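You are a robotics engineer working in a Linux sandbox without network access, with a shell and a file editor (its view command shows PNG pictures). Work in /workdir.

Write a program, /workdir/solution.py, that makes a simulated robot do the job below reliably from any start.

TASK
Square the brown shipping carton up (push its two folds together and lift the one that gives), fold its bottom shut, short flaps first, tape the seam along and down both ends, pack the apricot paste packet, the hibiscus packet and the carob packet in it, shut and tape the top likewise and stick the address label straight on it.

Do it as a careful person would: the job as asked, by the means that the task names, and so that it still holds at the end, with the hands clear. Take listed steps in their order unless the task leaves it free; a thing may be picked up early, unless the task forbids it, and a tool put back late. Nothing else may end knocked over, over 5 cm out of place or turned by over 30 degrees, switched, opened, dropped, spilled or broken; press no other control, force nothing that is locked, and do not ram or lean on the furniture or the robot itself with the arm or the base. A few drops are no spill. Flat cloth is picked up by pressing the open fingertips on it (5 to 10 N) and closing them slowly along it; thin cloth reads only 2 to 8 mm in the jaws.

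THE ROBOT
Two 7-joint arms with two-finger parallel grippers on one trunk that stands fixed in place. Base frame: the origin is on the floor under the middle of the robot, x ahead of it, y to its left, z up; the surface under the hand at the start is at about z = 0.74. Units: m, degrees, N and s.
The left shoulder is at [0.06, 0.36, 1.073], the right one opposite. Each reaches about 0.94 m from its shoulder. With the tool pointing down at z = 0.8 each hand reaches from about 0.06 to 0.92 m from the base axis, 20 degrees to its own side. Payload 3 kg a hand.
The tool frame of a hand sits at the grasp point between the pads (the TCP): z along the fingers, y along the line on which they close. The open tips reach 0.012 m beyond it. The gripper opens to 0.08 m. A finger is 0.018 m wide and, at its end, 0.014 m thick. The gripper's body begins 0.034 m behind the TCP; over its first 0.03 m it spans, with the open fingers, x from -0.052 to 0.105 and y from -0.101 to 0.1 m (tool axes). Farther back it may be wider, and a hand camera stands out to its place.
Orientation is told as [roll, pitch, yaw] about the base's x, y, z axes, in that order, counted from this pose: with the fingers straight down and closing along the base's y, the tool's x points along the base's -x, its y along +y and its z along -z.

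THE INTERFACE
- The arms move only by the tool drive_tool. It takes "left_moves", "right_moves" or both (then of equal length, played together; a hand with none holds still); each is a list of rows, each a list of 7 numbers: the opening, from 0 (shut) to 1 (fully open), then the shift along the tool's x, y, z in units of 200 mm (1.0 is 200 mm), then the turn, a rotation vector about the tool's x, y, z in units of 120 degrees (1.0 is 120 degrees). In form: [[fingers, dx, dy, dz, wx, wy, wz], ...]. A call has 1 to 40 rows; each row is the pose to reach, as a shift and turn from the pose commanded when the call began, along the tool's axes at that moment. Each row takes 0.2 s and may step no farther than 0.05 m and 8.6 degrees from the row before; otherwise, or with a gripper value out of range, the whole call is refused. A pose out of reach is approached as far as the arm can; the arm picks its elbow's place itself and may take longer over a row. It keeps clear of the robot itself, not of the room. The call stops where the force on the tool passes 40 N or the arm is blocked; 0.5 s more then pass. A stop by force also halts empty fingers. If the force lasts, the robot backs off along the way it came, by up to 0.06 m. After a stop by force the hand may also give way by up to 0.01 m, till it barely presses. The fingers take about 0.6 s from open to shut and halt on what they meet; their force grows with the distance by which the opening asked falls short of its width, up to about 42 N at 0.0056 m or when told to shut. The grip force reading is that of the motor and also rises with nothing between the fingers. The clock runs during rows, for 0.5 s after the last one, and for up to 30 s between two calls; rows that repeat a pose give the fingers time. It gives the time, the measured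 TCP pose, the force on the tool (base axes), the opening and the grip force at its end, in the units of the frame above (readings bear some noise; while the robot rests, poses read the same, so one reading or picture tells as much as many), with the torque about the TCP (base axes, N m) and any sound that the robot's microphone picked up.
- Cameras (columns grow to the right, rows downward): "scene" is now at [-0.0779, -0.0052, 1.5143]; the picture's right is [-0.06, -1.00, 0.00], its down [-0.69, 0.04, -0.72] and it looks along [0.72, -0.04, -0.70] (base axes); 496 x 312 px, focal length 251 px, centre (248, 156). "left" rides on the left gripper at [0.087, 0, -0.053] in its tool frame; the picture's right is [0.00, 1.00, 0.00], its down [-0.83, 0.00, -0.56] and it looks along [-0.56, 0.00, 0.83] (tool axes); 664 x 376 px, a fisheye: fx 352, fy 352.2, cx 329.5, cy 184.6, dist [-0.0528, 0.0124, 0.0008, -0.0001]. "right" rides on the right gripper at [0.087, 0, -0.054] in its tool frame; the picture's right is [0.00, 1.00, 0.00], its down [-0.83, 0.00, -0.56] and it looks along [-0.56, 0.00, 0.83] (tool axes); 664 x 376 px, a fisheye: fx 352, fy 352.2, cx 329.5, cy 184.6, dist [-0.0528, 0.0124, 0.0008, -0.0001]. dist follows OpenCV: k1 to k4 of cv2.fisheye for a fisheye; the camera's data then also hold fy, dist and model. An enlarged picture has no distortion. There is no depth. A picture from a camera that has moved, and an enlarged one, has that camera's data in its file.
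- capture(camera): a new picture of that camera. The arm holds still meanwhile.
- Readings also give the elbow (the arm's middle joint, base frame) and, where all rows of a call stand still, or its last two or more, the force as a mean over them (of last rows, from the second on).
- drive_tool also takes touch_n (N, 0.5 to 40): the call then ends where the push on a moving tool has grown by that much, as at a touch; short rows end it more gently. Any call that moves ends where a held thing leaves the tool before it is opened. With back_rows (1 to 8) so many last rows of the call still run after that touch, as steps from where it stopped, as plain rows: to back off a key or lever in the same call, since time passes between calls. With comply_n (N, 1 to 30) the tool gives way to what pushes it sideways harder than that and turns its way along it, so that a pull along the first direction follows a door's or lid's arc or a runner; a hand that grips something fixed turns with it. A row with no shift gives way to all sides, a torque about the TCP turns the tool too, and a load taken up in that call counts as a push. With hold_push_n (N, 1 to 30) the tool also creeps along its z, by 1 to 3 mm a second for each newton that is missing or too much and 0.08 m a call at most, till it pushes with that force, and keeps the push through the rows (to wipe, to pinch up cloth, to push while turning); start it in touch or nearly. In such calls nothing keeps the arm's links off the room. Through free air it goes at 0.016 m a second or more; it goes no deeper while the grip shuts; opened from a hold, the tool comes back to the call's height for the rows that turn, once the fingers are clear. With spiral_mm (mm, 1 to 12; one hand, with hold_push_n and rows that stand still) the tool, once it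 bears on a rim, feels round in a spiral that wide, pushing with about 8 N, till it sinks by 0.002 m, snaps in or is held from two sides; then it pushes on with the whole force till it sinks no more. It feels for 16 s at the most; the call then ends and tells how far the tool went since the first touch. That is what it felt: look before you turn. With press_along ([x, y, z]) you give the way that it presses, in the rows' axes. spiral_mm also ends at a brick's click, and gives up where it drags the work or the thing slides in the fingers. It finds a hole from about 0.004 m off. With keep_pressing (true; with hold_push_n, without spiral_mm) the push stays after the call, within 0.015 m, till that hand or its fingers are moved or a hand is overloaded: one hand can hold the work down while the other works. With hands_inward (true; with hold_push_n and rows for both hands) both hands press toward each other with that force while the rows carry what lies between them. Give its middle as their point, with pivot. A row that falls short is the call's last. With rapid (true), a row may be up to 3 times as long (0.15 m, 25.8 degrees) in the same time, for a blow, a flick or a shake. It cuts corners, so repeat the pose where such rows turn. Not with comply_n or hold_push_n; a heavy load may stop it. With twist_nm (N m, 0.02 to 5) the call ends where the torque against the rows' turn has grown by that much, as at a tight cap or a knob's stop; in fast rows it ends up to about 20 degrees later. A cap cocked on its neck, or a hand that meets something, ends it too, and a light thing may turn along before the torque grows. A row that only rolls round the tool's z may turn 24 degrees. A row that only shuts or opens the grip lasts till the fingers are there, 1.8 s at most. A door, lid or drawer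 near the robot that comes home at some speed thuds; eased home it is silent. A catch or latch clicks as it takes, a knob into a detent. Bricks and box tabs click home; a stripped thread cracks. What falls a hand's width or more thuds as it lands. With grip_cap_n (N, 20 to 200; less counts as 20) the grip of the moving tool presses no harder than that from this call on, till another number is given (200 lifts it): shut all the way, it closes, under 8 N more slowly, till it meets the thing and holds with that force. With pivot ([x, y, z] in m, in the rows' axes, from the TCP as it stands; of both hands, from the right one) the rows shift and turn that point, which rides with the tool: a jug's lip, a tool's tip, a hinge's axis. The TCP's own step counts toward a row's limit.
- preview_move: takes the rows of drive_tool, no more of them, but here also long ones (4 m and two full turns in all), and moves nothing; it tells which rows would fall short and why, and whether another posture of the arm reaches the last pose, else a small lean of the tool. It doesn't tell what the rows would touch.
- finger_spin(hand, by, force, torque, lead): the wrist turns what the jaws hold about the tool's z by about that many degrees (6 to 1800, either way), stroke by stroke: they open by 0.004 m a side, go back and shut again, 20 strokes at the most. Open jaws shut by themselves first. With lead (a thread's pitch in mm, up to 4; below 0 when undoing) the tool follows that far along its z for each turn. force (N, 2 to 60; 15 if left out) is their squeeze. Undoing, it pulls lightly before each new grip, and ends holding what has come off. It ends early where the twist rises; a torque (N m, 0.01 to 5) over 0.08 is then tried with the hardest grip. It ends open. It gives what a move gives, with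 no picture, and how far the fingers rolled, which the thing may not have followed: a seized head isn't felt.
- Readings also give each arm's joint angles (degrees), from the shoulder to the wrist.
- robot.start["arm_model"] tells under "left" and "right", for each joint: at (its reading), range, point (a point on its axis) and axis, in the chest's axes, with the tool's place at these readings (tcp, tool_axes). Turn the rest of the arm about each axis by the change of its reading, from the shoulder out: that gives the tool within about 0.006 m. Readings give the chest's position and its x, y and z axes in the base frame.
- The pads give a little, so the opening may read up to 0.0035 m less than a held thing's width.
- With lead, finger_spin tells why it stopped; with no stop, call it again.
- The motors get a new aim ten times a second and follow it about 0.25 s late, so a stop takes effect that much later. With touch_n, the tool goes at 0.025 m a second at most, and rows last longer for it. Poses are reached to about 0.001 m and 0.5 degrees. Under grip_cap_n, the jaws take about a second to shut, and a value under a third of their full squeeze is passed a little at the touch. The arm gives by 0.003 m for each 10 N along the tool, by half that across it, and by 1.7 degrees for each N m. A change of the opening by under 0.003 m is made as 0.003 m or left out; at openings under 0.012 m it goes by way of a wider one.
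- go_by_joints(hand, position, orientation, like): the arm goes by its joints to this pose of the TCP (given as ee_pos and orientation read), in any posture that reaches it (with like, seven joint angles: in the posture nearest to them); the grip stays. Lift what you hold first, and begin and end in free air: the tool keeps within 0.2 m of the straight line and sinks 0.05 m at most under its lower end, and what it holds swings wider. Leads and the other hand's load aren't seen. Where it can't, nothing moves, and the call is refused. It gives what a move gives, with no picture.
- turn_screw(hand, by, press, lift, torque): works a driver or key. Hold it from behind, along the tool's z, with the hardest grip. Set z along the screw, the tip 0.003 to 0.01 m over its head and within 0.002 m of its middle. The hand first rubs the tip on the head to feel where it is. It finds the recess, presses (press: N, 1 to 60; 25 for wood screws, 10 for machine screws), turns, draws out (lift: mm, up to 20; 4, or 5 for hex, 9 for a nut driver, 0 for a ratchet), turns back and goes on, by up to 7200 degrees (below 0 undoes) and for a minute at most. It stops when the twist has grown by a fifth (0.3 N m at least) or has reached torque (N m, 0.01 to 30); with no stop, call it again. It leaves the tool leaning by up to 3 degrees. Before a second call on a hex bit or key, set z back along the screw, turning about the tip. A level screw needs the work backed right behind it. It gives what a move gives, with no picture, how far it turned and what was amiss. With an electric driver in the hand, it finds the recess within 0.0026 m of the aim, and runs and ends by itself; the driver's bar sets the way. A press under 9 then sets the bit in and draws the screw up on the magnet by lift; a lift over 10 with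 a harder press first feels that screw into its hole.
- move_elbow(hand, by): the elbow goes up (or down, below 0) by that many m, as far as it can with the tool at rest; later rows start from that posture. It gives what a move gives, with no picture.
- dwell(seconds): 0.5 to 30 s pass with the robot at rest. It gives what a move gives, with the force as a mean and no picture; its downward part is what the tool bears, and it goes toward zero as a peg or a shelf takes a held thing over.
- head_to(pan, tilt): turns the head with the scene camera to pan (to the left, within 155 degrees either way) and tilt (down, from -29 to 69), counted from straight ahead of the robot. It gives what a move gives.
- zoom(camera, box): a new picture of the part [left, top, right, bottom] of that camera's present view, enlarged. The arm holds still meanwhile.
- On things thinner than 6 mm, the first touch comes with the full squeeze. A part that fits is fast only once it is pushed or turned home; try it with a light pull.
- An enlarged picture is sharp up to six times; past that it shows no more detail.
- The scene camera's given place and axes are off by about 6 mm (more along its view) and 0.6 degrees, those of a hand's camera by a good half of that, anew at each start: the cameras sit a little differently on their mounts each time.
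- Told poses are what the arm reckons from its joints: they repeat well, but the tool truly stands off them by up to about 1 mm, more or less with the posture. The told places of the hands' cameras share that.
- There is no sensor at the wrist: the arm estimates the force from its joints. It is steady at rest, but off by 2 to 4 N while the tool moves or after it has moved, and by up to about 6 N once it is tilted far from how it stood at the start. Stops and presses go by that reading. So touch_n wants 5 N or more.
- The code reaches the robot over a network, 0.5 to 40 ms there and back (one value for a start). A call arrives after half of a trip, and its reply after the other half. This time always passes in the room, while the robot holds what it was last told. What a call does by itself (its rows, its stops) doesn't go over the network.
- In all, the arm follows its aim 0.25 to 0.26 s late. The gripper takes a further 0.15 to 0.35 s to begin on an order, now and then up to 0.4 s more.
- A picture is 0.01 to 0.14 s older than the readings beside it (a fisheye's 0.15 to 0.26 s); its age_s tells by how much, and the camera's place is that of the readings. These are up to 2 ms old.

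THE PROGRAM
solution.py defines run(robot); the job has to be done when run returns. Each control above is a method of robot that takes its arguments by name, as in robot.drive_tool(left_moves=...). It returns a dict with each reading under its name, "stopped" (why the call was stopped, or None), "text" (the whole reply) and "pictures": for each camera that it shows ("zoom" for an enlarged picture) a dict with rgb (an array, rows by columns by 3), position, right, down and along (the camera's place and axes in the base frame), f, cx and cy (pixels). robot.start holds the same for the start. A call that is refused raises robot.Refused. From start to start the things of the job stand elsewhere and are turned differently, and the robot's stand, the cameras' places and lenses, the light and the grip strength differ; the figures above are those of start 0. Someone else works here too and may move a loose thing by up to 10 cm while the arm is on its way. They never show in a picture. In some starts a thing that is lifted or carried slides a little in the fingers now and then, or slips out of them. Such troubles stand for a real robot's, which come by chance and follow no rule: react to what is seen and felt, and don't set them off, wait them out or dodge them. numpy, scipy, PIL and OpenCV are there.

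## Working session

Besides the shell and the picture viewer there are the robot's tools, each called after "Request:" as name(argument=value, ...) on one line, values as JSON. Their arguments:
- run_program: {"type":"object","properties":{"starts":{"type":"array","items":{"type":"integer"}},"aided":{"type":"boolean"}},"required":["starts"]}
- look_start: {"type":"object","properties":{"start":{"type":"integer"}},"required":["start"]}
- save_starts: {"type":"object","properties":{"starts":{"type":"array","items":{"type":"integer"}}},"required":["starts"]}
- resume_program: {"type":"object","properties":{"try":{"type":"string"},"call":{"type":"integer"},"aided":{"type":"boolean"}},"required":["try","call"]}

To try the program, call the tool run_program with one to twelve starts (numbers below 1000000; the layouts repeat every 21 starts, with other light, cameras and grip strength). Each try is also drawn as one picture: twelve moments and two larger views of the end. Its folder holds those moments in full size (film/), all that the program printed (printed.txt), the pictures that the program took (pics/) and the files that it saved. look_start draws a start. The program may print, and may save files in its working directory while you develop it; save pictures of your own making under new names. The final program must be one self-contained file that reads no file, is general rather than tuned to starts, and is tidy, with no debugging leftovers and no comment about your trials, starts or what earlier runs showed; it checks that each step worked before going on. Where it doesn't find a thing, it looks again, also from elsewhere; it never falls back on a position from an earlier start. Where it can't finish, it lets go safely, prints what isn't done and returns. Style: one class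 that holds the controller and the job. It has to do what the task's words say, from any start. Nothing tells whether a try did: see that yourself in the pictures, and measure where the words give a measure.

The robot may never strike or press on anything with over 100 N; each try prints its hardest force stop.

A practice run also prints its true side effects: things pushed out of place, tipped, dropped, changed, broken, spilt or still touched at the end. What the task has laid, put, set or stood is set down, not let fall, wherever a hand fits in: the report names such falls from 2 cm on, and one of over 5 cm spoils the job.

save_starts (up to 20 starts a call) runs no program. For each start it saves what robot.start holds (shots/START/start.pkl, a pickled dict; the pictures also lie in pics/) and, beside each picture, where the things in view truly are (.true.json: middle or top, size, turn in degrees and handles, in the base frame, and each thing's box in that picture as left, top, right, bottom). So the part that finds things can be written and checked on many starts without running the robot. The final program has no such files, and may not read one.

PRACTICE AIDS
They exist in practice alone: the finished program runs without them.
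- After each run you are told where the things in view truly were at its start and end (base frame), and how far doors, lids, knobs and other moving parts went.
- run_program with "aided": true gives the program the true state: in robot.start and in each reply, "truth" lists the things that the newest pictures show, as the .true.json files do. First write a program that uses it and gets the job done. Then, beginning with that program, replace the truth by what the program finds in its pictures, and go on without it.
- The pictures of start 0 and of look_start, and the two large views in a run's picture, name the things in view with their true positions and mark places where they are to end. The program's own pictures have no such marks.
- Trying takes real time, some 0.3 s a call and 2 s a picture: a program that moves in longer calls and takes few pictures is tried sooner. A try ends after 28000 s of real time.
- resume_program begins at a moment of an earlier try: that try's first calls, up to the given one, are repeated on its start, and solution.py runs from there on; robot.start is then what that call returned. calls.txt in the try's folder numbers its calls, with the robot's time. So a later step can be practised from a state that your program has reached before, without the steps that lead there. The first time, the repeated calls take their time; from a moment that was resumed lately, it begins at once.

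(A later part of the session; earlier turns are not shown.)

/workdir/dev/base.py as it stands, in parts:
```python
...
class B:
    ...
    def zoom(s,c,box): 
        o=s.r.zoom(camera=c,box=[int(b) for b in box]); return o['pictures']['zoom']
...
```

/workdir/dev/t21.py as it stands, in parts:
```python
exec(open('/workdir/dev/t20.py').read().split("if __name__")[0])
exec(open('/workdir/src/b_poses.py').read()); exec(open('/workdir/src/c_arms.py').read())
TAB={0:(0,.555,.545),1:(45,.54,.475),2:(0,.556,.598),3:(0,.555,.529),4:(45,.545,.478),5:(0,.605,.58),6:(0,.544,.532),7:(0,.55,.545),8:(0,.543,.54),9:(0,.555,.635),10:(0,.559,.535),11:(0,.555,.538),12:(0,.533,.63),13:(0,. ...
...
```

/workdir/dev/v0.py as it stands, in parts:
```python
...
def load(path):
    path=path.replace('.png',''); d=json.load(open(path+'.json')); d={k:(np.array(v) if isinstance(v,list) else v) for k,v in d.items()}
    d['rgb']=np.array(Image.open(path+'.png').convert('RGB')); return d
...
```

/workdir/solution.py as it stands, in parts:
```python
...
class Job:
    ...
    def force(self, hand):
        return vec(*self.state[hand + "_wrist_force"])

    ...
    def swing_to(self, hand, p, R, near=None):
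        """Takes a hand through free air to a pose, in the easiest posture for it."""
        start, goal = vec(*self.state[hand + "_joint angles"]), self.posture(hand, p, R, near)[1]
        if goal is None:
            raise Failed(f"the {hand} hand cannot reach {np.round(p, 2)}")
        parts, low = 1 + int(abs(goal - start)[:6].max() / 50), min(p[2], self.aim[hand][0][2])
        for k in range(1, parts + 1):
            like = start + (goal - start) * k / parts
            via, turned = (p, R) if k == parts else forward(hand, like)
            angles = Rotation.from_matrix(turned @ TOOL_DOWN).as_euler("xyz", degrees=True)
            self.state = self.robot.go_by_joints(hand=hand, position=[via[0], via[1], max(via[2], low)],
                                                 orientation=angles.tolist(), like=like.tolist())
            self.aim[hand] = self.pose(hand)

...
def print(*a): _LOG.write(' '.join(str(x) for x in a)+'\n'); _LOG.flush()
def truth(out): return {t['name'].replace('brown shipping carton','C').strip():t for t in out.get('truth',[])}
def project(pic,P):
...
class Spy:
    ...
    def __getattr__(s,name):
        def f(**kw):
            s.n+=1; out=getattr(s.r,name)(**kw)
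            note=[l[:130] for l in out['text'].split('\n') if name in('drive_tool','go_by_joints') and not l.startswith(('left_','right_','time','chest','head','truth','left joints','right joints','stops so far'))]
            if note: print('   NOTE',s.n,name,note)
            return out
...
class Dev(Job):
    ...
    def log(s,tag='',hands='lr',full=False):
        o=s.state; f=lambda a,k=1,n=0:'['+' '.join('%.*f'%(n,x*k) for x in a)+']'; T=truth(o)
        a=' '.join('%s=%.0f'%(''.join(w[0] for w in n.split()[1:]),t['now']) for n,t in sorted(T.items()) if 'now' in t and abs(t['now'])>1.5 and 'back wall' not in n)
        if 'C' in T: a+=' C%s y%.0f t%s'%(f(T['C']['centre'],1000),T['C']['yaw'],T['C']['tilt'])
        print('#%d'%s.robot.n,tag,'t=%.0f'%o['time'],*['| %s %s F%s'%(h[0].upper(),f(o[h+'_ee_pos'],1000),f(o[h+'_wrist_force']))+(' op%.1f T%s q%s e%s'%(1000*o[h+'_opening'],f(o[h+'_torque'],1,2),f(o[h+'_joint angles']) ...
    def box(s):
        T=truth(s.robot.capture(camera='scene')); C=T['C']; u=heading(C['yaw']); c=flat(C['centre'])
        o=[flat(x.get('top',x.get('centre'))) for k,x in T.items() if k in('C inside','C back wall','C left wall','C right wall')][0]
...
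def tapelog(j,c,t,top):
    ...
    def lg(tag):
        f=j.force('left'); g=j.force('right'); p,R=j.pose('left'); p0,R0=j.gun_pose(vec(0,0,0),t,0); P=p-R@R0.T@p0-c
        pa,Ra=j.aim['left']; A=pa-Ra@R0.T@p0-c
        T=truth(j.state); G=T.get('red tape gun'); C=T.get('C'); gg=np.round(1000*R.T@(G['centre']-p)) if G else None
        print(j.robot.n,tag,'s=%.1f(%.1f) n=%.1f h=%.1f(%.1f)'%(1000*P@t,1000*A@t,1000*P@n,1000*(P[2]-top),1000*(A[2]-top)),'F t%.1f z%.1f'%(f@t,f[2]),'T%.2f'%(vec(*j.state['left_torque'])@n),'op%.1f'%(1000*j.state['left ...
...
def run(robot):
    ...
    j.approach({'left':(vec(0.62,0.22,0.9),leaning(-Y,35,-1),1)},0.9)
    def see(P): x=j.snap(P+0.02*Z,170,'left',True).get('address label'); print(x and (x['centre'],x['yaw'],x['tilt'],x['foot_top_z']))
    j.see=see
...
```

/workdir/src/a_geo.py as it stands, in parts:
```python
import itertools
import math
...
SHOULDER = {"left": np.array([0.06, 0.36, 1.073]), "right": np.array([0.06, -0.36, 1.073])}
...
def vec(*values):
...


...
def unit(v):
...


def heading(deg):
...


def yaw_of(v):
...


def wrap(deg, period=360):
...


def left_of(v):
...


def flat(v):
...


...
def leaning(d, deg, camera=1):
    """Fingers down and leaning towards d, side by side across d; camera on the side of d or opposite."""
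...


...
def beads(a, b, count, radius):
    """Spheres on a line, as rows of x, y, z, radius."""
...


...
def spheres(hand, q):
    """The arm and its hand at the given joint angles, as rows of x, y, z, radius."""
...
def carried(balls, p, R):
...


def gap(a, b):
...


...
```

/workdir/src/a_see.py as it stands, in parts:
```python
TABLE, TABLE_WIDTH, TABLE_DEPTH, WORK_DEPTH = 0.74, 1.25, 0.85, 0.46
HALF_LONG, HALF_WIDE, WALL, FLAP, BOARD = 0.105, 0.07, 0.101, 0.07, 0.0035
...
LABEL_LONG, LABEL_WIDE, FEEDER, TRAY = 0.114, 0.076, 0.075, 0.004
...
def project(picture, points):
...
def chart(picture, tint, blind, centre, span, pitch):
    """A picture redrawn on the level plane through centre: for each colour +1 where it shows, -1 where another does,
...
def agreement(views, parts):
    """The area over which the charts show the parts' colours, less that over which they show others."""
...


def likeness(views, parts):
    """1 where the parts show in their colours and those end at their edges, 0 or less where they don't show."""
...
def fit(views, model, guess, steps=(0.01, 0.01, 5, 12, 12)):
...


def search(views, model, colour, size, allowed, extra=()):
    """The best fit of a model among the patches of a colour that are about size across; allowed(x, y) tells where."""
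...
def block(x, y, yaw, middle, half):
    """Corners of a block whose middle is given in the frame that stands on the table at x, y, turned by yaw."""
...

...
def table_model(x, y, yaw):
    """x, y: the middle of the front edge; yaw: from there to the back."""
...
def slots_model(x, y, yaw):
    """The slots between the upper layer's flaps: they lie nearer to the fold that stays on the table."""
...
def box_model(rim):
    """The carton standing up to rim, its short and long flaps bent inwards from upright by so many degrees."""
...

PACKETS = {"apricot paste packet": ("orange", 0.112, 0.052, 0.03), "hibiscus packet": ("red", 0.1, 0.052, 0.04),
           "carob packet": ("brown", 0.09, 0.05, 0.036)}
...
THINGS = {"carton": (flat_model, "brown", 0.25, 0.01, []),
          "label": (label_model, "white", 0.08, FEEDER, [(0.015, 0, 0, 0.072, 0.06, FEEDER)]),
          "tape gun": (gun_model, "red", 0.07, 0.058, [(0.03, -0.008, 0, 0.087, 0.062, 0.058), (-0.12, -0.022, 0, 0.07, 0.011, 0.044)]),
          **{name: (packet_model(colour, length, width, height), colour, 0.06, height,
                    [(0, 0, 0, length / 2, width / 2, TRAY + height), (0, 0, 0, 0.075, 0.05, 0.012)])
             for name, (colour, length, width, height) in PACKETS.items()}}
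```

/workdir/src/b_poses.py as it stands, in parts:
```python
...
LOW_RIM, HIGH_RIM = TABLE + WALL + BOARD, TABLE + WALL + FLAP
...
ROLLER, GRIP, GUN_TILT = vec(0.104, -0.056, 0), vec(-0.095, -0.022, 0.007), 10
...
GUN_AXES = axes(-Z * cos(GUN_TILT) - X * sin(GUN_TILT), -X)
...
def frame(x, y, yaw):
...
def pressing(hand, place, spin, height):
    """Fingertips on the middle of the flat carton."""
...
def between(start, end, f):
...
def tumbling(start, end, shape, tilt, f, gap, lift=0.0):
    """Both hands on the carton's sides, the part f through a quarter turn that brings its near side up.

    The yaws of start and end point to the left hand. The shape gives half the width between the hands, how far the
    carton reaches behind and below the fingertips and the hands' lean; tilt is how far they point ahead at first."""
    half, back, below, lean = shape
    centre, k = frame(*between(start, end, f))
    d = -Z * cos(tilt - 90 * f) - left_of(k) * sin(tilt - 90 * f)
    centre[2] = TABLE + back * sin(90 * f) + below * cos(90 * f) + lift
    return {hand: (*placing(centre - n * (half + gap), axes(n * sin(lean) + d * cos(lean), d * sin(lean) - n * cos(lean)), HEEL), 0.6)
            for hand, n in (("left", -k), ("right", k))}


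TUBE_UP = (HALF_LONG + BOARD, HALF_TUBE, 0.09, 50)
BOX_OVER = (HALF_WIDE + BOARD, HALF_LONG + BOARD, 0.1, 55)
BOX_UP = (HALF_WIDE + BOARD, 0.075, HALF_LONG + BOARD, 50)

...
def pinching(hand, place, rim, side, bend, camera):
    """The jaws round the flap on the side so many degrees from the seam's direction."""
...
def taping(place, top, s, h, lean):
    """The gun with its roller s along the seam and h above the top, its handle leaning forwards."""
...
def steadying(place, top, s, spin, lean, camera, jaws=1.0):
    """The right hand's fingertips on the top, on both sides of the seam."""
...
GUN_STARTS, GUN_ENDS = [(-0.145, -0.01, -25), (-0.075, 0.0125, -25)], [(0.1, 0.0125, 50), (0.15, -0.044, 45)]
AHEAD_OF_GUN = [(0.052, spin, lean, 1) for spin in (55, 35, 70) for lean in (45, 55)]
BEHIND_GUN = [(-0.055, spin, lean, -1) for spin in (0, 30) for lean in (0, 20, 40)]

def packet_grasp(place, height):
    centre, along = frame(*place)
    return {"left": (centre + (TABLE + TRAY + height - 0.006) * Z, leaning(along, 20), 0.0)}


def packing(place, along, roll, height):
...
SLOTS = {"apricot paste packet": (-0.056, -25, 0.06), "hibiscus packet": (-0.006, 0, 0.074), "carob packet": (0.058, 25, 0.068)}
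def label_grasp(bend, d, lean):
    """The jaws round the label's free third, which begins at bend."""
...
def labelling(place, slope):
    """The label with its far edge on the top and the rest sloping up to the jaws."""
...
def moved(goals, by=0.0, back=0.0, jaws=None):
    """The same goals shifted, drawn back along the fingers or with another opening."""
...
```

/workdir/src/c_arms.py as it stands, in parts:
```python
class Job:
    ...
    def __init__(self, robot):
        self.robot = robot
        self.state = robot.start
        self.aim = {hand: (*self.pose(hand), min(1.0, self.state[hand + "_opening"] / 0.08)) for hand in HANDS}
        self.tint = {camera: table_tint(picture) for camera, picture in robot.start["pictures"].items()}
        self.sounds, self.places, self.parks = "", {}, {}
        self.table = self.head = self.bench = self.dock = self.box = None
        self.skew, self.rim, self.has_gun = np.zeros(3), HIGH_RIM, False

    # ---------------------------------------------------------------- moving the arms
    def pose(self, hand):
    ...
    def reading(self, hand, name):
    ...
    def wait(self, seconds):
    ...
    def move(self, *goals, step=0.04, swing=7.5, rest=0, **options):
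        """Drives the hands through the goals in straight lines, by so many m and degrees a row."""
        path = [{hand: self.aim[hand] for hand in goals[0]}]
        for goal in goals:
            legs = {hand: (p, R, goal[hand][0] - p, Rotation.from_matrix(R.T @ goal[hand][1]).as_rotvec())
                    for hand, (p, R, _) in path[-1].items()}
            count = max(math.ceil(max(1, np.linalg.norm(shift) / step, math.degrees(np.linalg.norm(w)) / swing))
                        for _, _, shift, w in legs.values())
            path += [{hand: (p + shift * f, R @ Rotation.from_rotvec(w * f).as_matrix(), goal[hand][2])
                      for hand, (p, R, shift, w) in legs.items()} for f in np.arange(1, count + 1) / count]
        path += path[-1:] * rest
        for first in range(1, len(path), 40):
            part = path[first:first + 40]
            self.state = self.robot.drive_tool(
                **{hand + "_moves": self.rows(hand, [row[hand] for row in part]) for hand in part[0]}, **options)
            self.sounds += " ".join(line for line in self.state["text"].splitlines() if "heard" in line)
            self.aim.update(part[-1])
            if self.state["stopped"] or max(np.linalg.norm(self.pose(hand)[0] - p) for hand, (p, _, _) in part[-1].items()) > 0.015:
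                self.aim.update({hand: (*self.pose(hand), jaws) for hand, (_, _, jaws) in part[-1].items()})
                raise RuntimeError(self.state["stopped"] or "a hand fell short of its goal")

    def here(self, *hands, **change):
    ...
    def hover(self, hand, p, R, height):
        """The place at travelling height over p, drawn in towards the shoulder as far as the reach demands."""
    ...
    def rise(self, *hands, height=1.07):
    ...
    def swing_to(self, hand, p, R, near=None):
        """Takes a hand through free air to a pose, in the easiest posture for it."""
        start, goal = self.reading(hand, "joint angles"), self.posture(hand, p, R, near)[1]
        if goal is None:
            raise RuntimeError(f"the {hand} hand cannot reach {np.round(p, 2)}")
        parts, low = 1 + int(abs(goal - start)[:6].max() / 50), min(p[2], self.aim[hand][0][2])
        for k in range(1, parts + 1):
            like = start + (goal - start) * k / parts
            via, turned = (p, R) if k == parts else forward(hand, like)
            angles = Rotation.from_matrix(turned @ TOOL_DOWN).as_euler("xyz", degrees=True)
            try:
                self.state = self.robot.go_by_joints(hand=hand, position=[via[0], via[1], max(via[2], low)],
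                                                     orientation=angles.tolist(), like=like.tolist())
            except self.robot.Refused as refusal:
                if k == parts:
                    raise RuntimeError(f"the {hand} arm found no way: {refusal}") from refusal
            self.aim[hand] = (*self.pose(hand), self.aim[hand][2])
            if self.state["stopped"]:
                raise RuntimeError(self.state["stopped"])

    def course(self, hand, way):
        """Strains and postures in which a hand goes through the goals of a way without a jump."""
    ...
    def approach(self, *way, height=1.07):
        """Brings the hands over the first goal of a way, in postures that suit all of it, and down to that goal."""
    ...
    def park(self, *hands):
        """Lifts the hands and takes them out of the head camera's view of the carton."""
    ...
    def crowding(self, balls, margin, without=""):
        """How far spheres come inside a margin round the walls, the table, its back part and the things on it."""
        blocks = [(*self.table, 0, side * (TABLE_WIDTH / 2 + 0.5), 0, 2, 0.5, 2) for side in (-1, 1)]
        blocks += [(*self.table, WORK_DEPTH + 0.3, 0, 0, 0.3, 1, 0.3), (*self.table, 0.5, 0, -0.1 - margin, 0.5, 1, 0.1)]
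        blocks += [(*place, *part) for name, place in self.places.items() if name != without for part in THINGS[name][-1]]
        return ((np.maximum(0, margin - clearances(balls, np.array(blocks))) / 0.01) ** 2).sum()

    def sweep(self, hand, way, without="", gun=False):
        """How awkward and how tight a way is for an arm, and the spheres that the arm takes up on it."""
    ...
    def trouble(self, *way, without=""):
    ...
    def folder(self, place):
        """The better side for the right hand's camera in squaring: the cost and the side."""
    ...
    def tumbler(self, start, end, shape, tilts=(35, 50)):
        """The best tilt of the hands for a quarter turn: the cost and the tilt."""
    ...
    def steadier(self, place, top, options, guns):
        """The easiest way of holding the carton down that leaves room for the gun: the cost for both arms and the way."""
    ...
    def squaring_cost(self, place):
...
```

```bash
cd /workdir; python3 - <<'E'
s=open('src/b_poses.py').read()
s=s.replace('''carton reaches behind and below the fingertips and the hands' lean; tilt is how far they point ahead at first."""
    half, back, below, lean = shape
    centre, k = frame(*between(start, end, f))
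''','''carton reaches behind and below the fingertips, how far above its middle these are and the hands' lean.
    The hands point ahead by tilt at first."""
    half, back, below, above, lean = shape
    centre, k = frame(*between(start, end, f))
    centre -= left_of(k) * above * f
''')
s=s.replace("HALF_TUBE, 0.09, 50)","HALF_TUBE, 0.09, 0.0165, 50)").replace("0.1, 55)","0.1, 0, 55)").replace("HALF_LONG + BOARD, 50)","HALF_LONG + BOARD, 0, 50)")
s=s.replace('''def packet_grasp(place, height):
    centre, along = frame(*place)
''','''def packet_grasp(place, height):
    centre, along = frame(*place)
    along *= math.copysign(1, along @ (centre - SHOULDER["left"]))
''')
open('src/b_poses.py','w').write(s)
s=open('src/c_arms.py').read()
s=s.replace('''        self.sounds, self.places, self.parks = "", {}, {}
        self.table = self.head = self.bench = self.dock = self.box = None
        self.skew, self.rim, self.has_gun = np.zeros(3), HIGH_RIM, False
''','''        self.sounds, self.places, self.parks, self.loads = "", {}, {}, {}
        self.table = self.head = self.bench = self.dock = self.box = self.bends = None
        self.skew, self.rim = np.zeros(3), HIGH_RIM
''')
s=s.replace('''        blocks += [(*place, *part) for name, place in self.places.items() if name != without for part in THINGS[name][-1]]''','''        blocks += [(*place, *part) for name, place in self.places.items() if name != without for part in THINGS[name][-1]]''')
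open('src/c_arms.py','w').write(s)
E
cat > src/d_look.py <<'E'

    # ---------------------------------------------------------------- looking

    def blind(self, camera):
        """Spheres round the parts of the robot that a camera may have in view."""
        balls = [spheres(hand, self.reading(hand, "joint angles")) + (0, 0, 0, 0.015) for hand in HANDS if hand != camera]
        if camera in HANDS:
            y = 0.007 + self.reading(camera, "opening") / 2
            balls += [carried(beads((0, side * y, 0.002), (0, side * (y + 0.012), -0.03), 3, 0.016), *self.pose(camera)) for side in (-1, 1)]
        return np.vstack(balls)

    def shoot(self, camera, corners=None):
        """A new picture with what is needed to chart it; that of the head is enlarged round the given corners."""
        if camera in HANDS:
            self.wait(0.5)
            return self.robot.capture(camera=camera)["pictures"][camera], self.tint[camera], self.blind(camera)
        pixels = np.clip(project(self.head, corners), 0, self.head["rgb"].shape[1::-1])
        picture = self.robot.zoom(camera=camera, box=[int(v) for v in (*pixels.min(0), *pixels.max(0))])["pictures"]["zoom"]
        return {**picture, "position": picture["position"] + self.skew}, self.tint[camera], self.blind(camera)

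    def on_table(self, x, y):
        front, ahead = frame(*self.table)
        return 0 < (vec(x, y, 0) - front) @ ahead < WORK_DEPTH and abs((vec(x, y, 0) - front) @ left_of(ahead)) < TABLE_WIDTH / 2

    def find_table(self, shots):
        views = [chart(*shot, vec(0.8, 0, TABLE), 1.2, 0.01) for shot in shots]
        rows, columns = np.nonzero(sum(view["table"] for view in views) > 0.5)
        if len(rows) < 1000:
            raise RuntimeError("the table is not in view")
        middle = views[0]["corner"] + 0.01 * vec(np.median(columns), np.median(rows), 0)
        fits = [fit(views, table_model, (*(middle - 0.35 * heading(yaw))[:2], yaw), (0.08, 0.08, 10)) for yaw in range(-60, 61, 30)]
        self.table = max(fits, key=lambda place: agreement(views, table_model(*place)))

    def choose_parks(self):
        """Finds each hand a place that is clear of the walls and of the head's view of the table's middle."""
        front, ahead = frame(*self.table)
        eye, middle = vec(*self.robot.start["pictures"]["scene"]["position"]), front + 0.2 * ahead + 0.05 * left_of(ahead) + 0.85 * Z
        view = np.array([(*(eye + (middle - eye) * f), 0.27 * f) for f in np.linspace(0.2, 1, 12)])
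        for hand in HANDS:
            goals = [{hand: (SHOULDER[hand] + 0.42 * heading(bearing) + 0.05 * Z, leaning(ahead, 0, -1), 1.0)} for bearing in range(-60, 61, 5)]
            sweeps = [self.sweep(hand, [goal]) for goal in goals]
            costs = [cost + max(0, -gap(balls[4:], view)) / 0.01 + np.linalg.norm(goal[hand][0] - middle) for (cost, balls), goal in zip(sweeps, goals)]
            self.parks[hand] = goals[np.argmin(costs)][hand]
        self.robot.head_to(pan=yaw_of(middle - eye), tilt=42)
        self.head = self.robot.capture(camera="scene")["pictures"]["scene"]

    def spot(self, name, shot, centre, span, pitch):
        """How like a thing the best match in one picture is, and its place."""
        model, colour, size, height, _ = THINGS[name]
        views = [chart(*shot, flat(centre) + (TABLE + height) * Z, span, pitch)]
        place = search(views, model, colour, size, self.on_table)
        return (-1, None) if place is None else (likeness(views, model(*place)), place)

    def survey(self, *names):
        """Looks for things from the parking places and, while one is missing, from along the table's edge."""
        front, ahead = frame(*self.table)
        self.park()
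        shots = [self.shoot(hand) for hand in HANDS] + [self.shoot("scene", block(*self.table, (0.25, 0, 0.05), (0.25, 0.62, 0.05)))]
        viewpoints = [("left", 0.33), ("right", -0.3), ("left", 0.05), ("right", -0.05)]
        while True:
            found = {name: max((self.spot(name, shot, front + 0.23 * ahead, 0.65, 0.003) for shot in shots), key=lambda f: f[0]) for name in names}
            self.places.update({name: place for name, (like, place) in found.items() if like > LIKE})
            names = [name for name in names if found[name][0] <= LIKE]
            if not names or not viewpoints:
                return names
            hand, side = viewpoints.pop(0)
            R = leaning(ahead, 0, -1)
            self.swing_to(hand, self.hover(hand, front + 0.08 * ahead + side * left_of(ahead), R, 1.1), R)
            shots = [self.shoot(hand)]
            self.park(hand)

    def see_carton(self, model, guess):
        """The carton's place and shape in the head's picture, near the guess or wherever it has got to."""
        self.park()
        centre = vec(*guess[:2], TABLE + 0.08)
        shot = self.shoot("scene", block(*guess[:2], 0, (0, 0, 0.12), (0.24, 0.28, 0.12)))
        views = [chart(*shot, centre, 0.36, 0.0016)]
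        values = fit(views, model, guess)
        if likeness(views, model(*values)) < 0.75:
            others = search(views, model, "brown", 0.2, self.on_table, guess[3:])
            values = max((v for v in (values, others) if v is not None), key=lambda v: agreement(views, model(*v)))
            values[2] = guess[2] + wrap(values[2] - guess[2], 180)
        if likeness(views, model(*values)) < 0.55:
            raise RuntimeError("the carton does not have the shape that it should")
        return values

    def see_box(self, place, short, long):
        """Measures the standing carton; the arguments tell where it is expected and how its flaps are bent."""
        values = self.see_carton(box_model(self.rim), (*place, short, long))
        self.box, self.bends = values[:3], values[3:]

    def measure_flat(self):
        """Measures the flat carton from two opposite sides, so that a hand camera's errors cancel, and sets the head right by it."""
        before = self.see_carton(flat_model, self.places["carton"])
        centre = frame(*before)[0]
        hand = min(HANDS, key=lambda hand: np.linalg.norm(centre - SHOULDER[hand]))
        out = unit(flat(centre - SHOULDER[hand]))
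        fits, slots = [], 0
        for d in (left_of(out), -left_of(out)):
            self.approach({hand: (centre - 0.08 * out - 0.11 * d + 1.02 * Z, leaning(d, 0, -1), 1.0)}, height=1.02)
            views = [chart(*self.shoot(hand), centre + (TABLE + 0.01) * Z, 0.3, 0.0012)]
            fits.append(fit(views, flat_model, before))
            slots += agreement(views, slots_model(*fits[-1])) - agreement(views, slots_model(*fits[-1] + 180 * Z))
        self.places["carton"] = after = self.see_carton(flat_model, before)
        if math.dist(before[:2], after[:2]) > 0.004 or math.dist(fits[0][:2], fits[1][:2]) > 0.025:
            raise RuntimeError("the carton has moved")
        self.skew += flat(np.mean(fits, 0) - after)
        self.places["carton"] = np.mean(fits, 0) + 180 * (slots < 0) * Z

    def reach_for(self, name, grasp, jaws):
        """Brings a hand close to a thing, looking at it from there until it is where it was thought; gives the grasp."""
        for _ in range(4):
            place = self.places[name]
            goal = grasp(place)
            (hand,) = goal
            near = moved(goal, 0.04 * Z, 0.04, jaws)
            if np.linalg.norm(near[hand][0] - self.aim[hand][0]) < 0.04:
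                self.move(near)
            else:
                self.approach(near, goal)
            like, found = self.spot(name, self.shoot(hand), place, 0.22, 0.0012)
            if like > LIKE:
                self.places[name] = found
                if math.dist(found[:2], place[:2]) < 0.02 and abs(wrap(found[2] - place[2], 180)) < 12:
                    return grasp(found)
            elif self.survey(name):
                break
        raise RuntimeError(f"the {name} was not found")
E
cat > src/e_steps.py <<'E'

    # ---------------------------------------------------------------- the carton

    def squeeze(self, k):
        """How hard the hands press towards each other; k points to the left one."""
        return (self.reading("left", "wrist_force") - self.reading("right", "wrist_force")) @ k / 2

    def drag(self, start, end):
        """Presses on the flat carton and draws it along the table."""
        ways = [[pressing(hand, between(start, end, f), spin, 0.004) for f in np.linspace(0, 1, 7)] for hand in HANDS for spin in (0, 90, 180, 270)]
        way = min(ways, key=lambda way: self.trouble(*way))
        self.approach(moved(way[0], 0.025 * Z), *way)
        self.move(way[0], step=0.003)
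        self.move(*way, step=0.006, swing=3)
        self.move(moved(way[-1], 0.04 * Z), step=0.01)

    def lay_out(self):
        """Moves the flat carton to where both hands have room at its folds."""
        self.places["carton"] = self.see_carton(flat_model, self.places["carton"])
        goal = self.best_place(self.squaring_cost, range(-120, -44, 15))
        for _ in range(3):
            if sum(self.squaring_cost(self.places["carton"])) > sum(self.squaring_cost(goal)) + 1:
                self.drag(self.places["carton"], goal)
                self.places["carton"] = self.see_carton(flat_model, goal)

    def square_up(self):
        self.lay_out()
        place = self.places["carton"]
        middle, u = frame(*place)
        fold = functools.partial(folding, place, self.folder(place)[1])
        self.approach(moved(fold(0, -0.01), 0.04 * Z), fold(60, 0))
        self.move(fold(0, -0.008), step=0.012)
        self.move(fold(0, 0.017), step=0.004)
        arc = ((4, 0.017), (7, 0.016), (11, 0.012), (15, 0.008), (20, 0.005), (30, 0.003), (40, 0.002), (50, 0.002), (60, 0.002), (68, 0.002), (75, 0.002))
        self.move(*(fold(angle, push, 0.002 * (angle > 55)) for angle, push in arc), step=0.007)
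        self.move(fold(80, 0.002, 0.005), fold(85, 0.002, 0.008), fold(90, 0.002, 0.008), step=0.005)
        self.move(self.here("left", by=0.05 * Z - 0.03 * u), self.here("left", by=0.22 * Z - 0.13 * u))
        self.move(*({"right": fold(angle, 0.002, 0.008 - (angle - 90) / 9000)["right"]} for angle in range(95, 136, 5)), step=0.008)
        self.wait(5)
        self.move(*({"right": fold(angle, 0, -0.001)["right"]} for angle in range(130, 79, -10)), step=0.012)
        self.move(self.here("right", by=0.03 * Z + 0.02 * u))
        *place, angle = self.see_carton(tube_model, (*(middle + 0.01 * u)[:2], place[2], 90))
        if abs(angle - 90) > 20:
            raise RuntimeError("the carton did not stay square")
        self.box = vec(*place) + 180 * Z

    def tumble(self, start, shape):
        """Takes the carton between the hands, turns its near side up and sets it down on the bench."""
        clamp = functools.partial(tumbling, start, self.bench, shape, self.tumbler(start, self.bench, shape, (35, 42, 50))[1])
        self.approach(*(clamp(f, 0.015) for f in np.linspace(0, 1, 5)))
        free = self.squeeze(heading(start[2]))
        self.move(clamp(0, -0.005), step=0.004)
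        if self.squeeze(heading(start[2])) - free < 4:
            raise RuntimeError("the hands did not meet the carton's sides")
        self.move(*(clamp(f, -0.005, 0.015) for f in np.linspace(0, 1, 16)), step=0.02)
        self.move(clamp(1, -0.005, 0.0005), step=0.004)
        self.move(clamp(1, 0.02), step=0.005)

    def stand_up(self):
        self.tumble(self.box, TUBE_UP)
        self.see_box(self.bench, 0, 0)

    def turn_over(self):
        self.tumble(self.box + 90 * Z, BOX_OVER)
        self.tumble(self.bench, BOX_UP)
        self.rim = LOW_RIM
        self.see_box(self.bench + 90 * Z, 0, 0)

    def bring(self, goal, sides):
        """Slides the standing carton to a place by one of the flaps on the given sides, unless it is there."""
        for attempt in range(3):
            start, (short, long) = self.box, self.bends
            if math.dist(start[:2], goal[:2]) < 0.015 and abs(wrap(goal[2] - start[2], 180)) < 5:
                self.box = vec(*start[:2], goal[2] + wrap(start[2] - goal[2], 180))
                return
            ways = [[pinching(hand, between(start, end, f), self.rim, side, long if side % 180 else short, camera) for f in np.linspace(0, 1, 9)]
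                    for end in (goal, goal + 180 * Z) if abs(wrap(end[2] - start[2])) < 120
                    for hand in HANDS for side in sides for camera in (1, -1)]
            way = min(ways, key=lambda way: self.trouble(*way[::2]))
            self.approach(moved(way[0], back=0.045, jaws=0.6), *way[::2])
            self.move(moved(way[0], jaws=0.6), step=0.015)
            self.move(way[0], rest=5, grip_cap_n=200)
            self.move(*way, step=0.015, swing=5)
            self.move(moved(way[-1], jaws=0.5), rest=3)
            self.move(moved(way[-1], back=0.06, jaws=0.5))
            self.see_box(goal, short, long)
        raise RuntimeError("the carton did not come along")

    def spread_flaps(self, place, half):
        push = functools.partial(spreading, place, half)
        self.approach(moved(push(-16), 0.05 * Z), push(90))
        self.move(*(push(bend) for bend in (-16, *range(0, 91, 15))), step=0.008)
        self.wait(4)
        self.move(*(push(bend) for bend in (75, 60, 45, 30, 15)), step=0.015)
        self.move(moved(push(15), 0.08 * Z))

    def open_long_flaps(self):
        self.bring(self.bench + 90 * Z, (0, 180))
        self.spread_flaps(self.box - 90 * Z, HALF_WIDE)
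        self.see_box(self.box, self.bends[0], -45)
        if self.bends[1] > -25:
            raise RuntimeError("the long flaps did not stay open")

    def open_short_flaps(self):
        self.bring(self.bench, (0, 180))
        self.spread_flaps(self.box, HALF_LONG)
        self.see_box(self.box, -45, self.bends[1])
        if self.bends[0] > -25:
            raise RuntimeError("the short flaps did not stay open")

    def fold_short_flaps(self):
        self.bring(self.bench, (90, 270))
        push = functools.partial(tucking, self.box, self.rim)
        self.approach(push(-0.075, 0.022, 0.2), push(0.038, 0))
        self.move(push(-0.05, 0.024, 0.2), push(-0.03, 0.038, 0.6), push(-0.008, 0.045), push(0.02, 0.04), push(0.033, 0.025),
                  push(0.038, 0.005), push(0.038, -0.01), push(0.034, -0.022), push(0.026, -0.027), step=0.006)
        self.wait(10)
        self.move(push(0.035, 0.04), step=0.012)
        self.move(push(-0.02, 0.1))
        self.see_box(self.box, 80, self.bends[1])
        if self.bends[0] < 45:
            raise RuntimeError("the short flaps did not stay down")

    def fold_long_flaps(self):
        self.bring(self.dock, (90, 270))
        push = functools.partial(closing, self.box, self.rim)
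        self.approach(push(-70, 0.08), push(90))
        self.move(*(push(bend) for bend in range(-45, 91, 15)), step=0.007)
        self.wait(10)
        self.move(*(push(bend) for bend in (75, 60, 45, 30)), step=0.012)
        self.see_box(self.box, 90, 75)
        if self.bends[1] < 50:
            raise RuntimeError("the long flaps did not stay down")

    # ---------------------------------------------------------------- things in the hand

    def take(self, name, grasp, jaws, widths, force):
        """Closes a hand on a thing and lifts it a little."""
        goal = self.reach_for(name, grasp, jaws)
        (hand,) = goal
        self.move(moved(goal, back=0.035, jaws=jaws), step=0.02)
        self.move(moved(goal, jaws=jaws), step=0.01)
        self.move(goal, rest=5, grip_cap_n=force)
        if not widths[0] < self.reading(hand, "opening") < widths[1]:
            raise RuntimeError(f"the jaws missed the {name}")
        self.loads[hand] = goal
        self.move(moved(goal, 0.045 * Z), step=0.008)

    def put_back(self, hand, height):
        """Sets what a hand holds down where it was taken from."""
        goal = self.loads[hand]
        self.approach(moved(goal, 0.05 * Z), goal, height=height)
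        self.move(moved(goal, 0.003 * Z), step=0.005)
        del self.loads[hand]
        self.move(moved(goal, 0.003 * Z, jaws=0.8), rest=3)
        self.move(moved(goal, 0.003 * Z, 0.08, 0.8))

    def pack(self, name):
        goal = packing(self.box, *SLOTS[name])
        self.take(name, lambda place: packet_grasp(place, PACKETS[name][3]), 0.85, (0.024, 0.058), 20)
        p, R, _ = self.aim["left"]
        self.move({"left": (flat(p) + 0.97 * Z, R, 0.0)}, moved(goal, Z * (0.97 - goal["left"][0][2])), moved(goal, 0.08 * Z))
        self.move(goal, step=0.008)
        if self.reading("left", "opening") < 0.02:
            raise RuntimeError(f"the {name} has slipped out")
        del self.loads["left"]
        self.move(moved(goal, jaws=0.76), rest=4)
        self.move(moved(goal, 0.05 * Z, jaws=0.76), step=0.015)
        self.move(moved(goal, 0.2 * Z, jaws=0.76))

    # ---------------------------------------------------------------- the tape

    def tape(self):
        self.take("tape gun", gun_grasp, 0.7, (0.015, 0.028), 200)
        self.run_tape(self.box, self.rim + (BOARD if self.rim == HIGH_RIM else 0.0005))
        self.park("right")
        self.put_back("left", 1.2)
        self.see_box(self.box, 90, 90)
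        if self.bends[1] < 82:
            raise RuntimeError("the tape does not hold the flaps down")

    def run_tape(self, place, top):
        """Rolls the gun up the near end, along the seam and down the far end, and tips it there to cut the tape."""
        radius, leg, t = 0.0125, 0.038, heading(place[2])
        n, end, off = left_of(t), HALF_LONG + BOARD + radius, np.zeros(3)

        def gun(*point):
            return moved(taping(place, top, *point), off)

        def roll(*points):
            self.move(*(gun(*point) for point in points), step=0.003)

        def astray(*point):
            """How far the roller really stands from a point."""
            (p, R), (p0, R0, _) = self.pose("left"), taping(place, top, *point)["left"]
            return p - p0 + (R - R0) @ GUN_AXES.T @ (ROLLER - GRIP)

        def press_wall(point, way):
            roll(point)
            free = self.reading("left", "torque") @ n
            for _ in range(12):
                missing = 5.5 - (self.reading("left", "torque") @ n - free) * (way @ t) / 0.16
                if missing < 0.4:
                    return
                off[:] += way * min(0.003, 0.001 * missing)
                roll(point)
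            raise RuntimeError("the roller did not find the carton's end")

        def press_top(point, free):
            for _ in range(8):
                roll(point)
                missing = 7.5 - (self.reading("left", "wrist_force")[2] - free)
                off[2] -= 0.0004 * missing * (abs(missing) > 2)
                if missing < 2:
                    return
            raise RuntimeError("the roller did not find the carton's top")

        def steady(options, guns):
            goal = steadying(place, top, *self.steadier(place, top, options, guns)[1])
            self.approach(moved(goal, 0.08 * Z - 0.1 * n), goal, height=top + 0.14)
            self.move(moved(goal, 0.06 * Z))
            free = self.reading("right", "wrist_force")[2]
            for depth in (0.004, 0.007, 0.01, 0.013):
                self.move(moved(goal, -depth * Z), step=0.006)
                if self.reading("right", "wrist_force")[2] - free > 14:
                    return

        def let_go():
            self.move(self.here("right", by=0.03 * Z), step=0.01)
            self.move(self.here("right", by=0.05 * Z - 0.16 * n))

        self.rise("left", height=1.2)
        self.swing_to("left", *gun(-0.16, 0.08, -10)["left"][:2], self.course("left", [gun(*point) for point in GUN_STARTS + GUN_ENDS])[1][1])
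        self.move(gun(-0.15, 0, -25), gun(-0.14, -leg, -25), step=0.02)
        steady(AHEAD_OF_GUN, GUN_STARTS)
        self.sounds = ""
        off[:] = -0.005 * t
        press_wall((-end, -leg, -25), t)
        roll((-end, -0.004, -25))
        off[:] = t * (astray(-end, 0, -25) @ t)
        roll((-end - 0.001, 0.004, -25), (-end + 0.005, radius + 0.003, -25), (-0.1, radius + 0.004, -25))
        free = self.reading("left", "wrist_force")[2]
        press_top((-0.1, radius, -25), free)
        roll((-0.075, radius, -25))
        let_go()
        for s, lean in ((-0.045, -10), (-0.015, 5), (0.015, 20), (0.045, 35), (0.075, 50), (0.098, 50)):
            press_top((s, radius, lean), free)
        steady(BEHIND_GUN, GUN_ENDS)
        off[2] = astray(0, radius, 50)[2]
        roll((0.104, radius, 50), (end - 0.005, radius + 0.002, 50), (end + 0.006, 0.004, 50), (end + 0.006, -0.012, 50))
        off[:] += 0.006 * t
        press_wall((end, -0.012, 50), -t)
        roll((end, -leg - 0.006, 50))
        off[:] += 0.004 * t
        roll((end, -leg - 0.006, 50))
        self.move(gun(end, -leg - 0.006, 36), swing=2)
        self.move(gun(end + 0.035, -leg, 36), step=0.004)
        self.move(gun(end + 0.035, 0.05, 36), step=0.01)
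        let_go()
        self.move(gun(end, 0.13, 20))

    # ---------------------------------------------------------------- the label

    def stick_label(self):
        centre, t = frame(*self.box)
        place = vec(*(centre - 0.004 * t - 0.028 * left_of(t))[:2], self.box[2])

        def grasp(found):
            middle, d = frame(*found)
            return label_grasp(middle - d * LABEL_LONG / 6 + (TABLE + FEEDER) * Z, d, 55)

        goal = self.reach_for("label", grasp, 0.8)
        d = heading(self.places["label"][2])
        self.move(moved(goal, -0.04 * d, jaws=0.8), step=0.02)
        self.move(moved(goal, jaws=0.8), step=0.008)
        self.move(goal, rest=5, grip_cap_n=200)
        self.move(*(moved(goal, f * d + h * Z) for f, h in ((0.002, 0.015), (0.012, 0.04), (0.03, 0.075), (0.02, 0.13))), step=0.005)
        self.move(moved(labelling(place, 45), 0.05 * Z), moved(labelling(place, 45), 0.008 * Z), step=0.015)
        self.move(*(labelling(place, slope) for slope in range(45, -1, -9)), moved(labelling(place, 0), -0.002 * Z), step=0.003)
        self.move(moved(labelling(place, 0), 0.001 * Z, jaws=0.16), rest=3)
        self.move(self.here("right", back=0.025), step=0.003)
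        self.move(self.here("right", by=0.06 * Z), step=0.01)
        ways = [[steadying(place, LOW_RIM + 0.0005, s, 0, lean, -1, 0.45) for s in (0.045, 0.02, 0, -0.025, -0.047)] for lean in (0, 20, 40)]
        way = min(ways, key=lambda way: self.trouble(*way))
        self.approach(moved(way[0], 0.05 * Z), *way, height=0.95)
        for k, dab in enumerate(way):
            self.move(moved(dab, (0.04 if k > 2 else 0.012) * Z), step=0.015)
            self.move(moved(dab, -0.003 * Z), moved(dab, 0.012 * Z), step=0.006)
        self.park()

    # ---------------------------------------------------------------- the job

    def prepare(self):
        self.find_table([(picture, self.tint[camera], self.blind(camera)) for camera, picture in self.robot.start["pictures"].items()])
        self.choose_parks()
        missing = self.survey(*THINGS)
        if missing:
            raise RuntimeError("not found: " + ", ".join(missing))
        self.bench = self.best_place(self.bench_cost, (90, 105, 75, 120))
        self.dock = self.best_place(self.dock_cost, (25, 10, 40))

    def back_off(self):
        """Puts down what is held, opens the hands and takes them out of the way."""
        for hand in HANDS:
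            if hand in self.loads and self.reading(hand, "opening") > 0.012:
                self.put_back(hand, 1.2)
            self.loads.pop(hand, None)
            self.move(self.here(hand, jaws=max(0.6, self.aim[hand][2])), rest=3)
            self.move(self.here(hand, back=0.03), step=0.01)
        self.park()

    def steps(self):
        return [("find the things", self.prepare), ("measure the carton", self.measure_flat), ("square the carton up", self.square_up),
                ("stand it on its top", self.stand_up), ("fold the bottom's short flaps", self.fold_short_flaps),
                ("fold the bottom's long flaps", self.fold_long_flaps), ("tape the bottom", self.tape), ("turn the carton over", self.turn_over),
                ("open the long flaps", self.open_long_flaps), ("open the short flaps", self.open_short_flaps),
                *((f"pack the {name}", functools.partial(self.pack, name)) for name in PACKETS),
                ("fold the top's short flaps", self.fold_short_flaps), ("fold the top's long flaps", self.fold_long_flaps),
                ("tape the top", self.tape), ("stick the label on", self.stick_label)]
E
sed -i 's/^import itertools/import functools\nimport itertools/' src/a_geo.py
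sed -i 's/^PACKETS = /LIKE = 0.25\n\nPACKETS = /' src/a_see.py
cat > dev/dbg.py <<'E'


# ---- development helpers
import sys, pickle, copy, traceback
_LOG=open('log.txt','w')
def log(*a): _LOG.write(' '.join(str(x) for x in a)+'\n'); _LOG.flush()
def truth(out): return {t['name'].replace('brown shipping carton','C').strip():t for t in out.get('truth',[])}
def fmt(a,k=1,n=0): return '['+' '.join('%.*f'%(n,x*k) for x in a)+']'
def where():
    f=sys._getframe(); names=[]
    while f:
        n=f.f_code.co_name
        if n not in ('where','f','<module>','<listcomp>','<genexpr>','<lambda>','<dictcomp>','run','drive','move'): names.append(n)
        if n=='drive': break
        f=f.f_back
    return '.'.join(names[::-1])
def true_place(T,name):
    k={'carton':'C','label':'address label','tape gun':'red tape gun'}.get(name,name)
    if k not in T: return None
    c=vec(*T[k]['centre']); y=T[k]['yaw']; a=heading(y)
    if name=='carton': c=c+0.07*a
    if name=='label': y+=90
    if name=='tape gun': c=c+0.037*a+0.006*left_of(a)
    return vec(c[0],c[1],y)
class Spy:
    def __init__(s,r): s.r=r; s.start=r.start; s.Refused=r.Refused; s.n=0; s.T=truth(r.start)
    def __getattr__(s,name):
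        def f(**kw):
            s.n+=1
            try: o=getattr(s.r,name)(**kw)
            except s.Refused as e: log('#%d'%s.n,where(),name,'REFUSED',str(e)[:200]); raise
            T=s.T=truth(o); line='#%d t%.0f %s %s'%(s.n,o.get('time',-1),where(),name[:2])
            for h in HANDS:
                if h+'_moves' in kw or kw.get('hand')==h: line+=' | %s%s F%s T%s o%.1f q%s'%(h[0].upper(),fmt(o[h+'_ee_pos'],1000),fmt(o[h+'_wrist_force']),fmt(o[h+'_torque'],1,2),1000*o[h+'_opening'],fmt(o[h+'_joint angles']))
            line+=' || '+' '.join('%s=%.0f'%(''.join(w[0] for w in n.split()[1:]),t['now']) for n,t in sorted(T.items()) if 'now' in t and abs(t['now'])>1.5 and 'back wall' not in n)
            if 'C' in T: line+=' C%s y%.0f t%s'%(fmt(T['C']['centre'],1000),T['C']['yaw'],T['C']['tilt'])
            log(line)
            note=[l[:200] for l in o['text'].split('\n') if name in('drive_tool','go_by_joints','dwell') and not l.startswith(('left_','right_','time','chest','head','truth','left joints','right joints','stops so far'))]
            if note: log('   NOTE',s.n,note)
            return o
        return f
class Dev(Job):
    def __init__(s,robot): super().__init__(Spy(robot)); s.k=0; s.dump=[]
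    def shoot(s,camera,corners=None):
        shot=super().shoot(camera,corners); s.k+=1
        pickle.dump({'n':s.robot.n,'camera':camera,'where':where(),'tint':shot[1],'blind':shot[2],'skew':s.skew,'T':s.robot.T,'table':s.table,'places':dict(s.places),'rim':s.rim,'box':s.box,'bends':s.bends},open('shot%03d.pkl'%s.robot.n,'wb')); return shot
    def spot(s,name,shot,centre,span,pitch):
        like,p=super().spot(name,shot,centre,span,pitch); t=true_place(s.robot.T,name)
        log('   SPOT',name,'%.2f'%like,p is not None and fmt(p*(1000,1000,1)),'err',None if t is None or p is None else fmt((*1000*(p-t)[:2],wrap(p[2]-t[2],180)))); return like,p
    def see_carton(s,model,guess):
        v=super().see_carton(model,guess); T=s.robot.T; t=None
        if 'C' in T:
            c=flat(T['C']['centre']); u=heading(T['C']['yaw']); n=left_of(u)
            t=c+0.07*u if model is flat_model else c if model is tube_model else c+n*0.0718*np.sign(n@(flat(v[:3])-c))
        log('   SEE',model.__name__,fmt(v[:2],1000),fmt(v[2:]),'err',t is not None and fmt((*1000*(v[:2]-t[:2]),wrap(v[2]-T['C']['yaw'],180)),1,1)); return v
    def best_place(s,costs,yaws):
        p=super().best_place(costs,yaws); log('   PLAN',costs.__name__,fmt(p*(1000,1000,1)),fmt(costs(p),1,1)); return p
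    KEEP=('aim','tint','places','parks','loads','table','head','bench','dock','box','bends','skew','rim')
    def drive(s,first=0,last=99,tries=2):
        for k,(what,step) in list(enumerate(s.steps()))[first:last]:
            pickle.dump({'n':s.robot.n,**{a:copy.deepcopy(getattr(s,a)) for a in s.KEEP}},open('state%02d.pkl'%k,'wb'))
            for t in range(tries):
                log('STEP',k,what,'at call',s.robot.n,'t=%.0f'%s.state['time'],'skew',fmt(s.skew,1000))
                try: step(); break
                except (RuntimeError,s.robot.Refused) as e:
                    log('FAILED',k,repr(e),'|',' < '.join('%s:%d'%(f.name,f.lineno) for f in traceback.extract_tb(e.__traceback__)[::-1])); print('FAILED',k,what,e)
                    if t==tries-1: return
                    s.back_off()
        log('DONE t=%.0f'%s.state['time'])
E
cat > dev/mk.sh <<'E'
#!/bin/bash
# mk.sh first last tries [run folder to take the state from]
cd /workdir; cat src/a_geo.py src/a_see.py src/b_poses.py src/c_arms.py src/d_look.py src/e_steps.py dev/dbg.py > solution.py
python3 - "$@" <<'P'
import sys,pickle,base64,zlib
first,last,tries=map(int,sys.argv[1:4]); s='\ndef run(robot):\n    j=Dev(robot)\n'
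if len(sys.argv)>4:
    d=pickle.load(open('%s/state%02d.pkl'%(sys.argv[4],first),'rb')); print('resume at call',d['n'])
    s+='    import base64,zlib; d=pickle.loads(zlib.decompress(base64.b64decode(%r))); j.robot.n=d.pop("n"); j.__dict__.update(d)\n'%base64.b64encode(zlib.compress(pickle.dumps({**d,'head':{**d['head'],'rgb':0*d['head']['rgb']}})))
open('solution.py','a').write(s+'    j.drive(%d,%d,%d)\n'%(first,last,tries))
P
python3 -m pyflakes solution.py 2>/dev/null; python3 -c "import ast;ast.parse(open('solution.py').read())"
E
chmod +x dev/mk.sh; grep -n "heard\|rip" runs/039_start0/log.txt | head -3; sed -i 's/self.tint = {camera: table_tint(picture) for camera, picture in robot.start\["pictures"\].items()}/self.tint = {camera: table_tint(picture) for camera, picture in robot.start.get("pictures", {}).items()}/' src/c_arms.py; dev/mk.sh 0 2 1; wc -l solution.py
```

```text
10:   NOTE 363 drive_tool ['heard: rip']
13:   NOTE 365 drive_tool ['heard: rip, rip']
17:   NOTE 368 drive_tool ['heard: rip']
1233 solution.py
```

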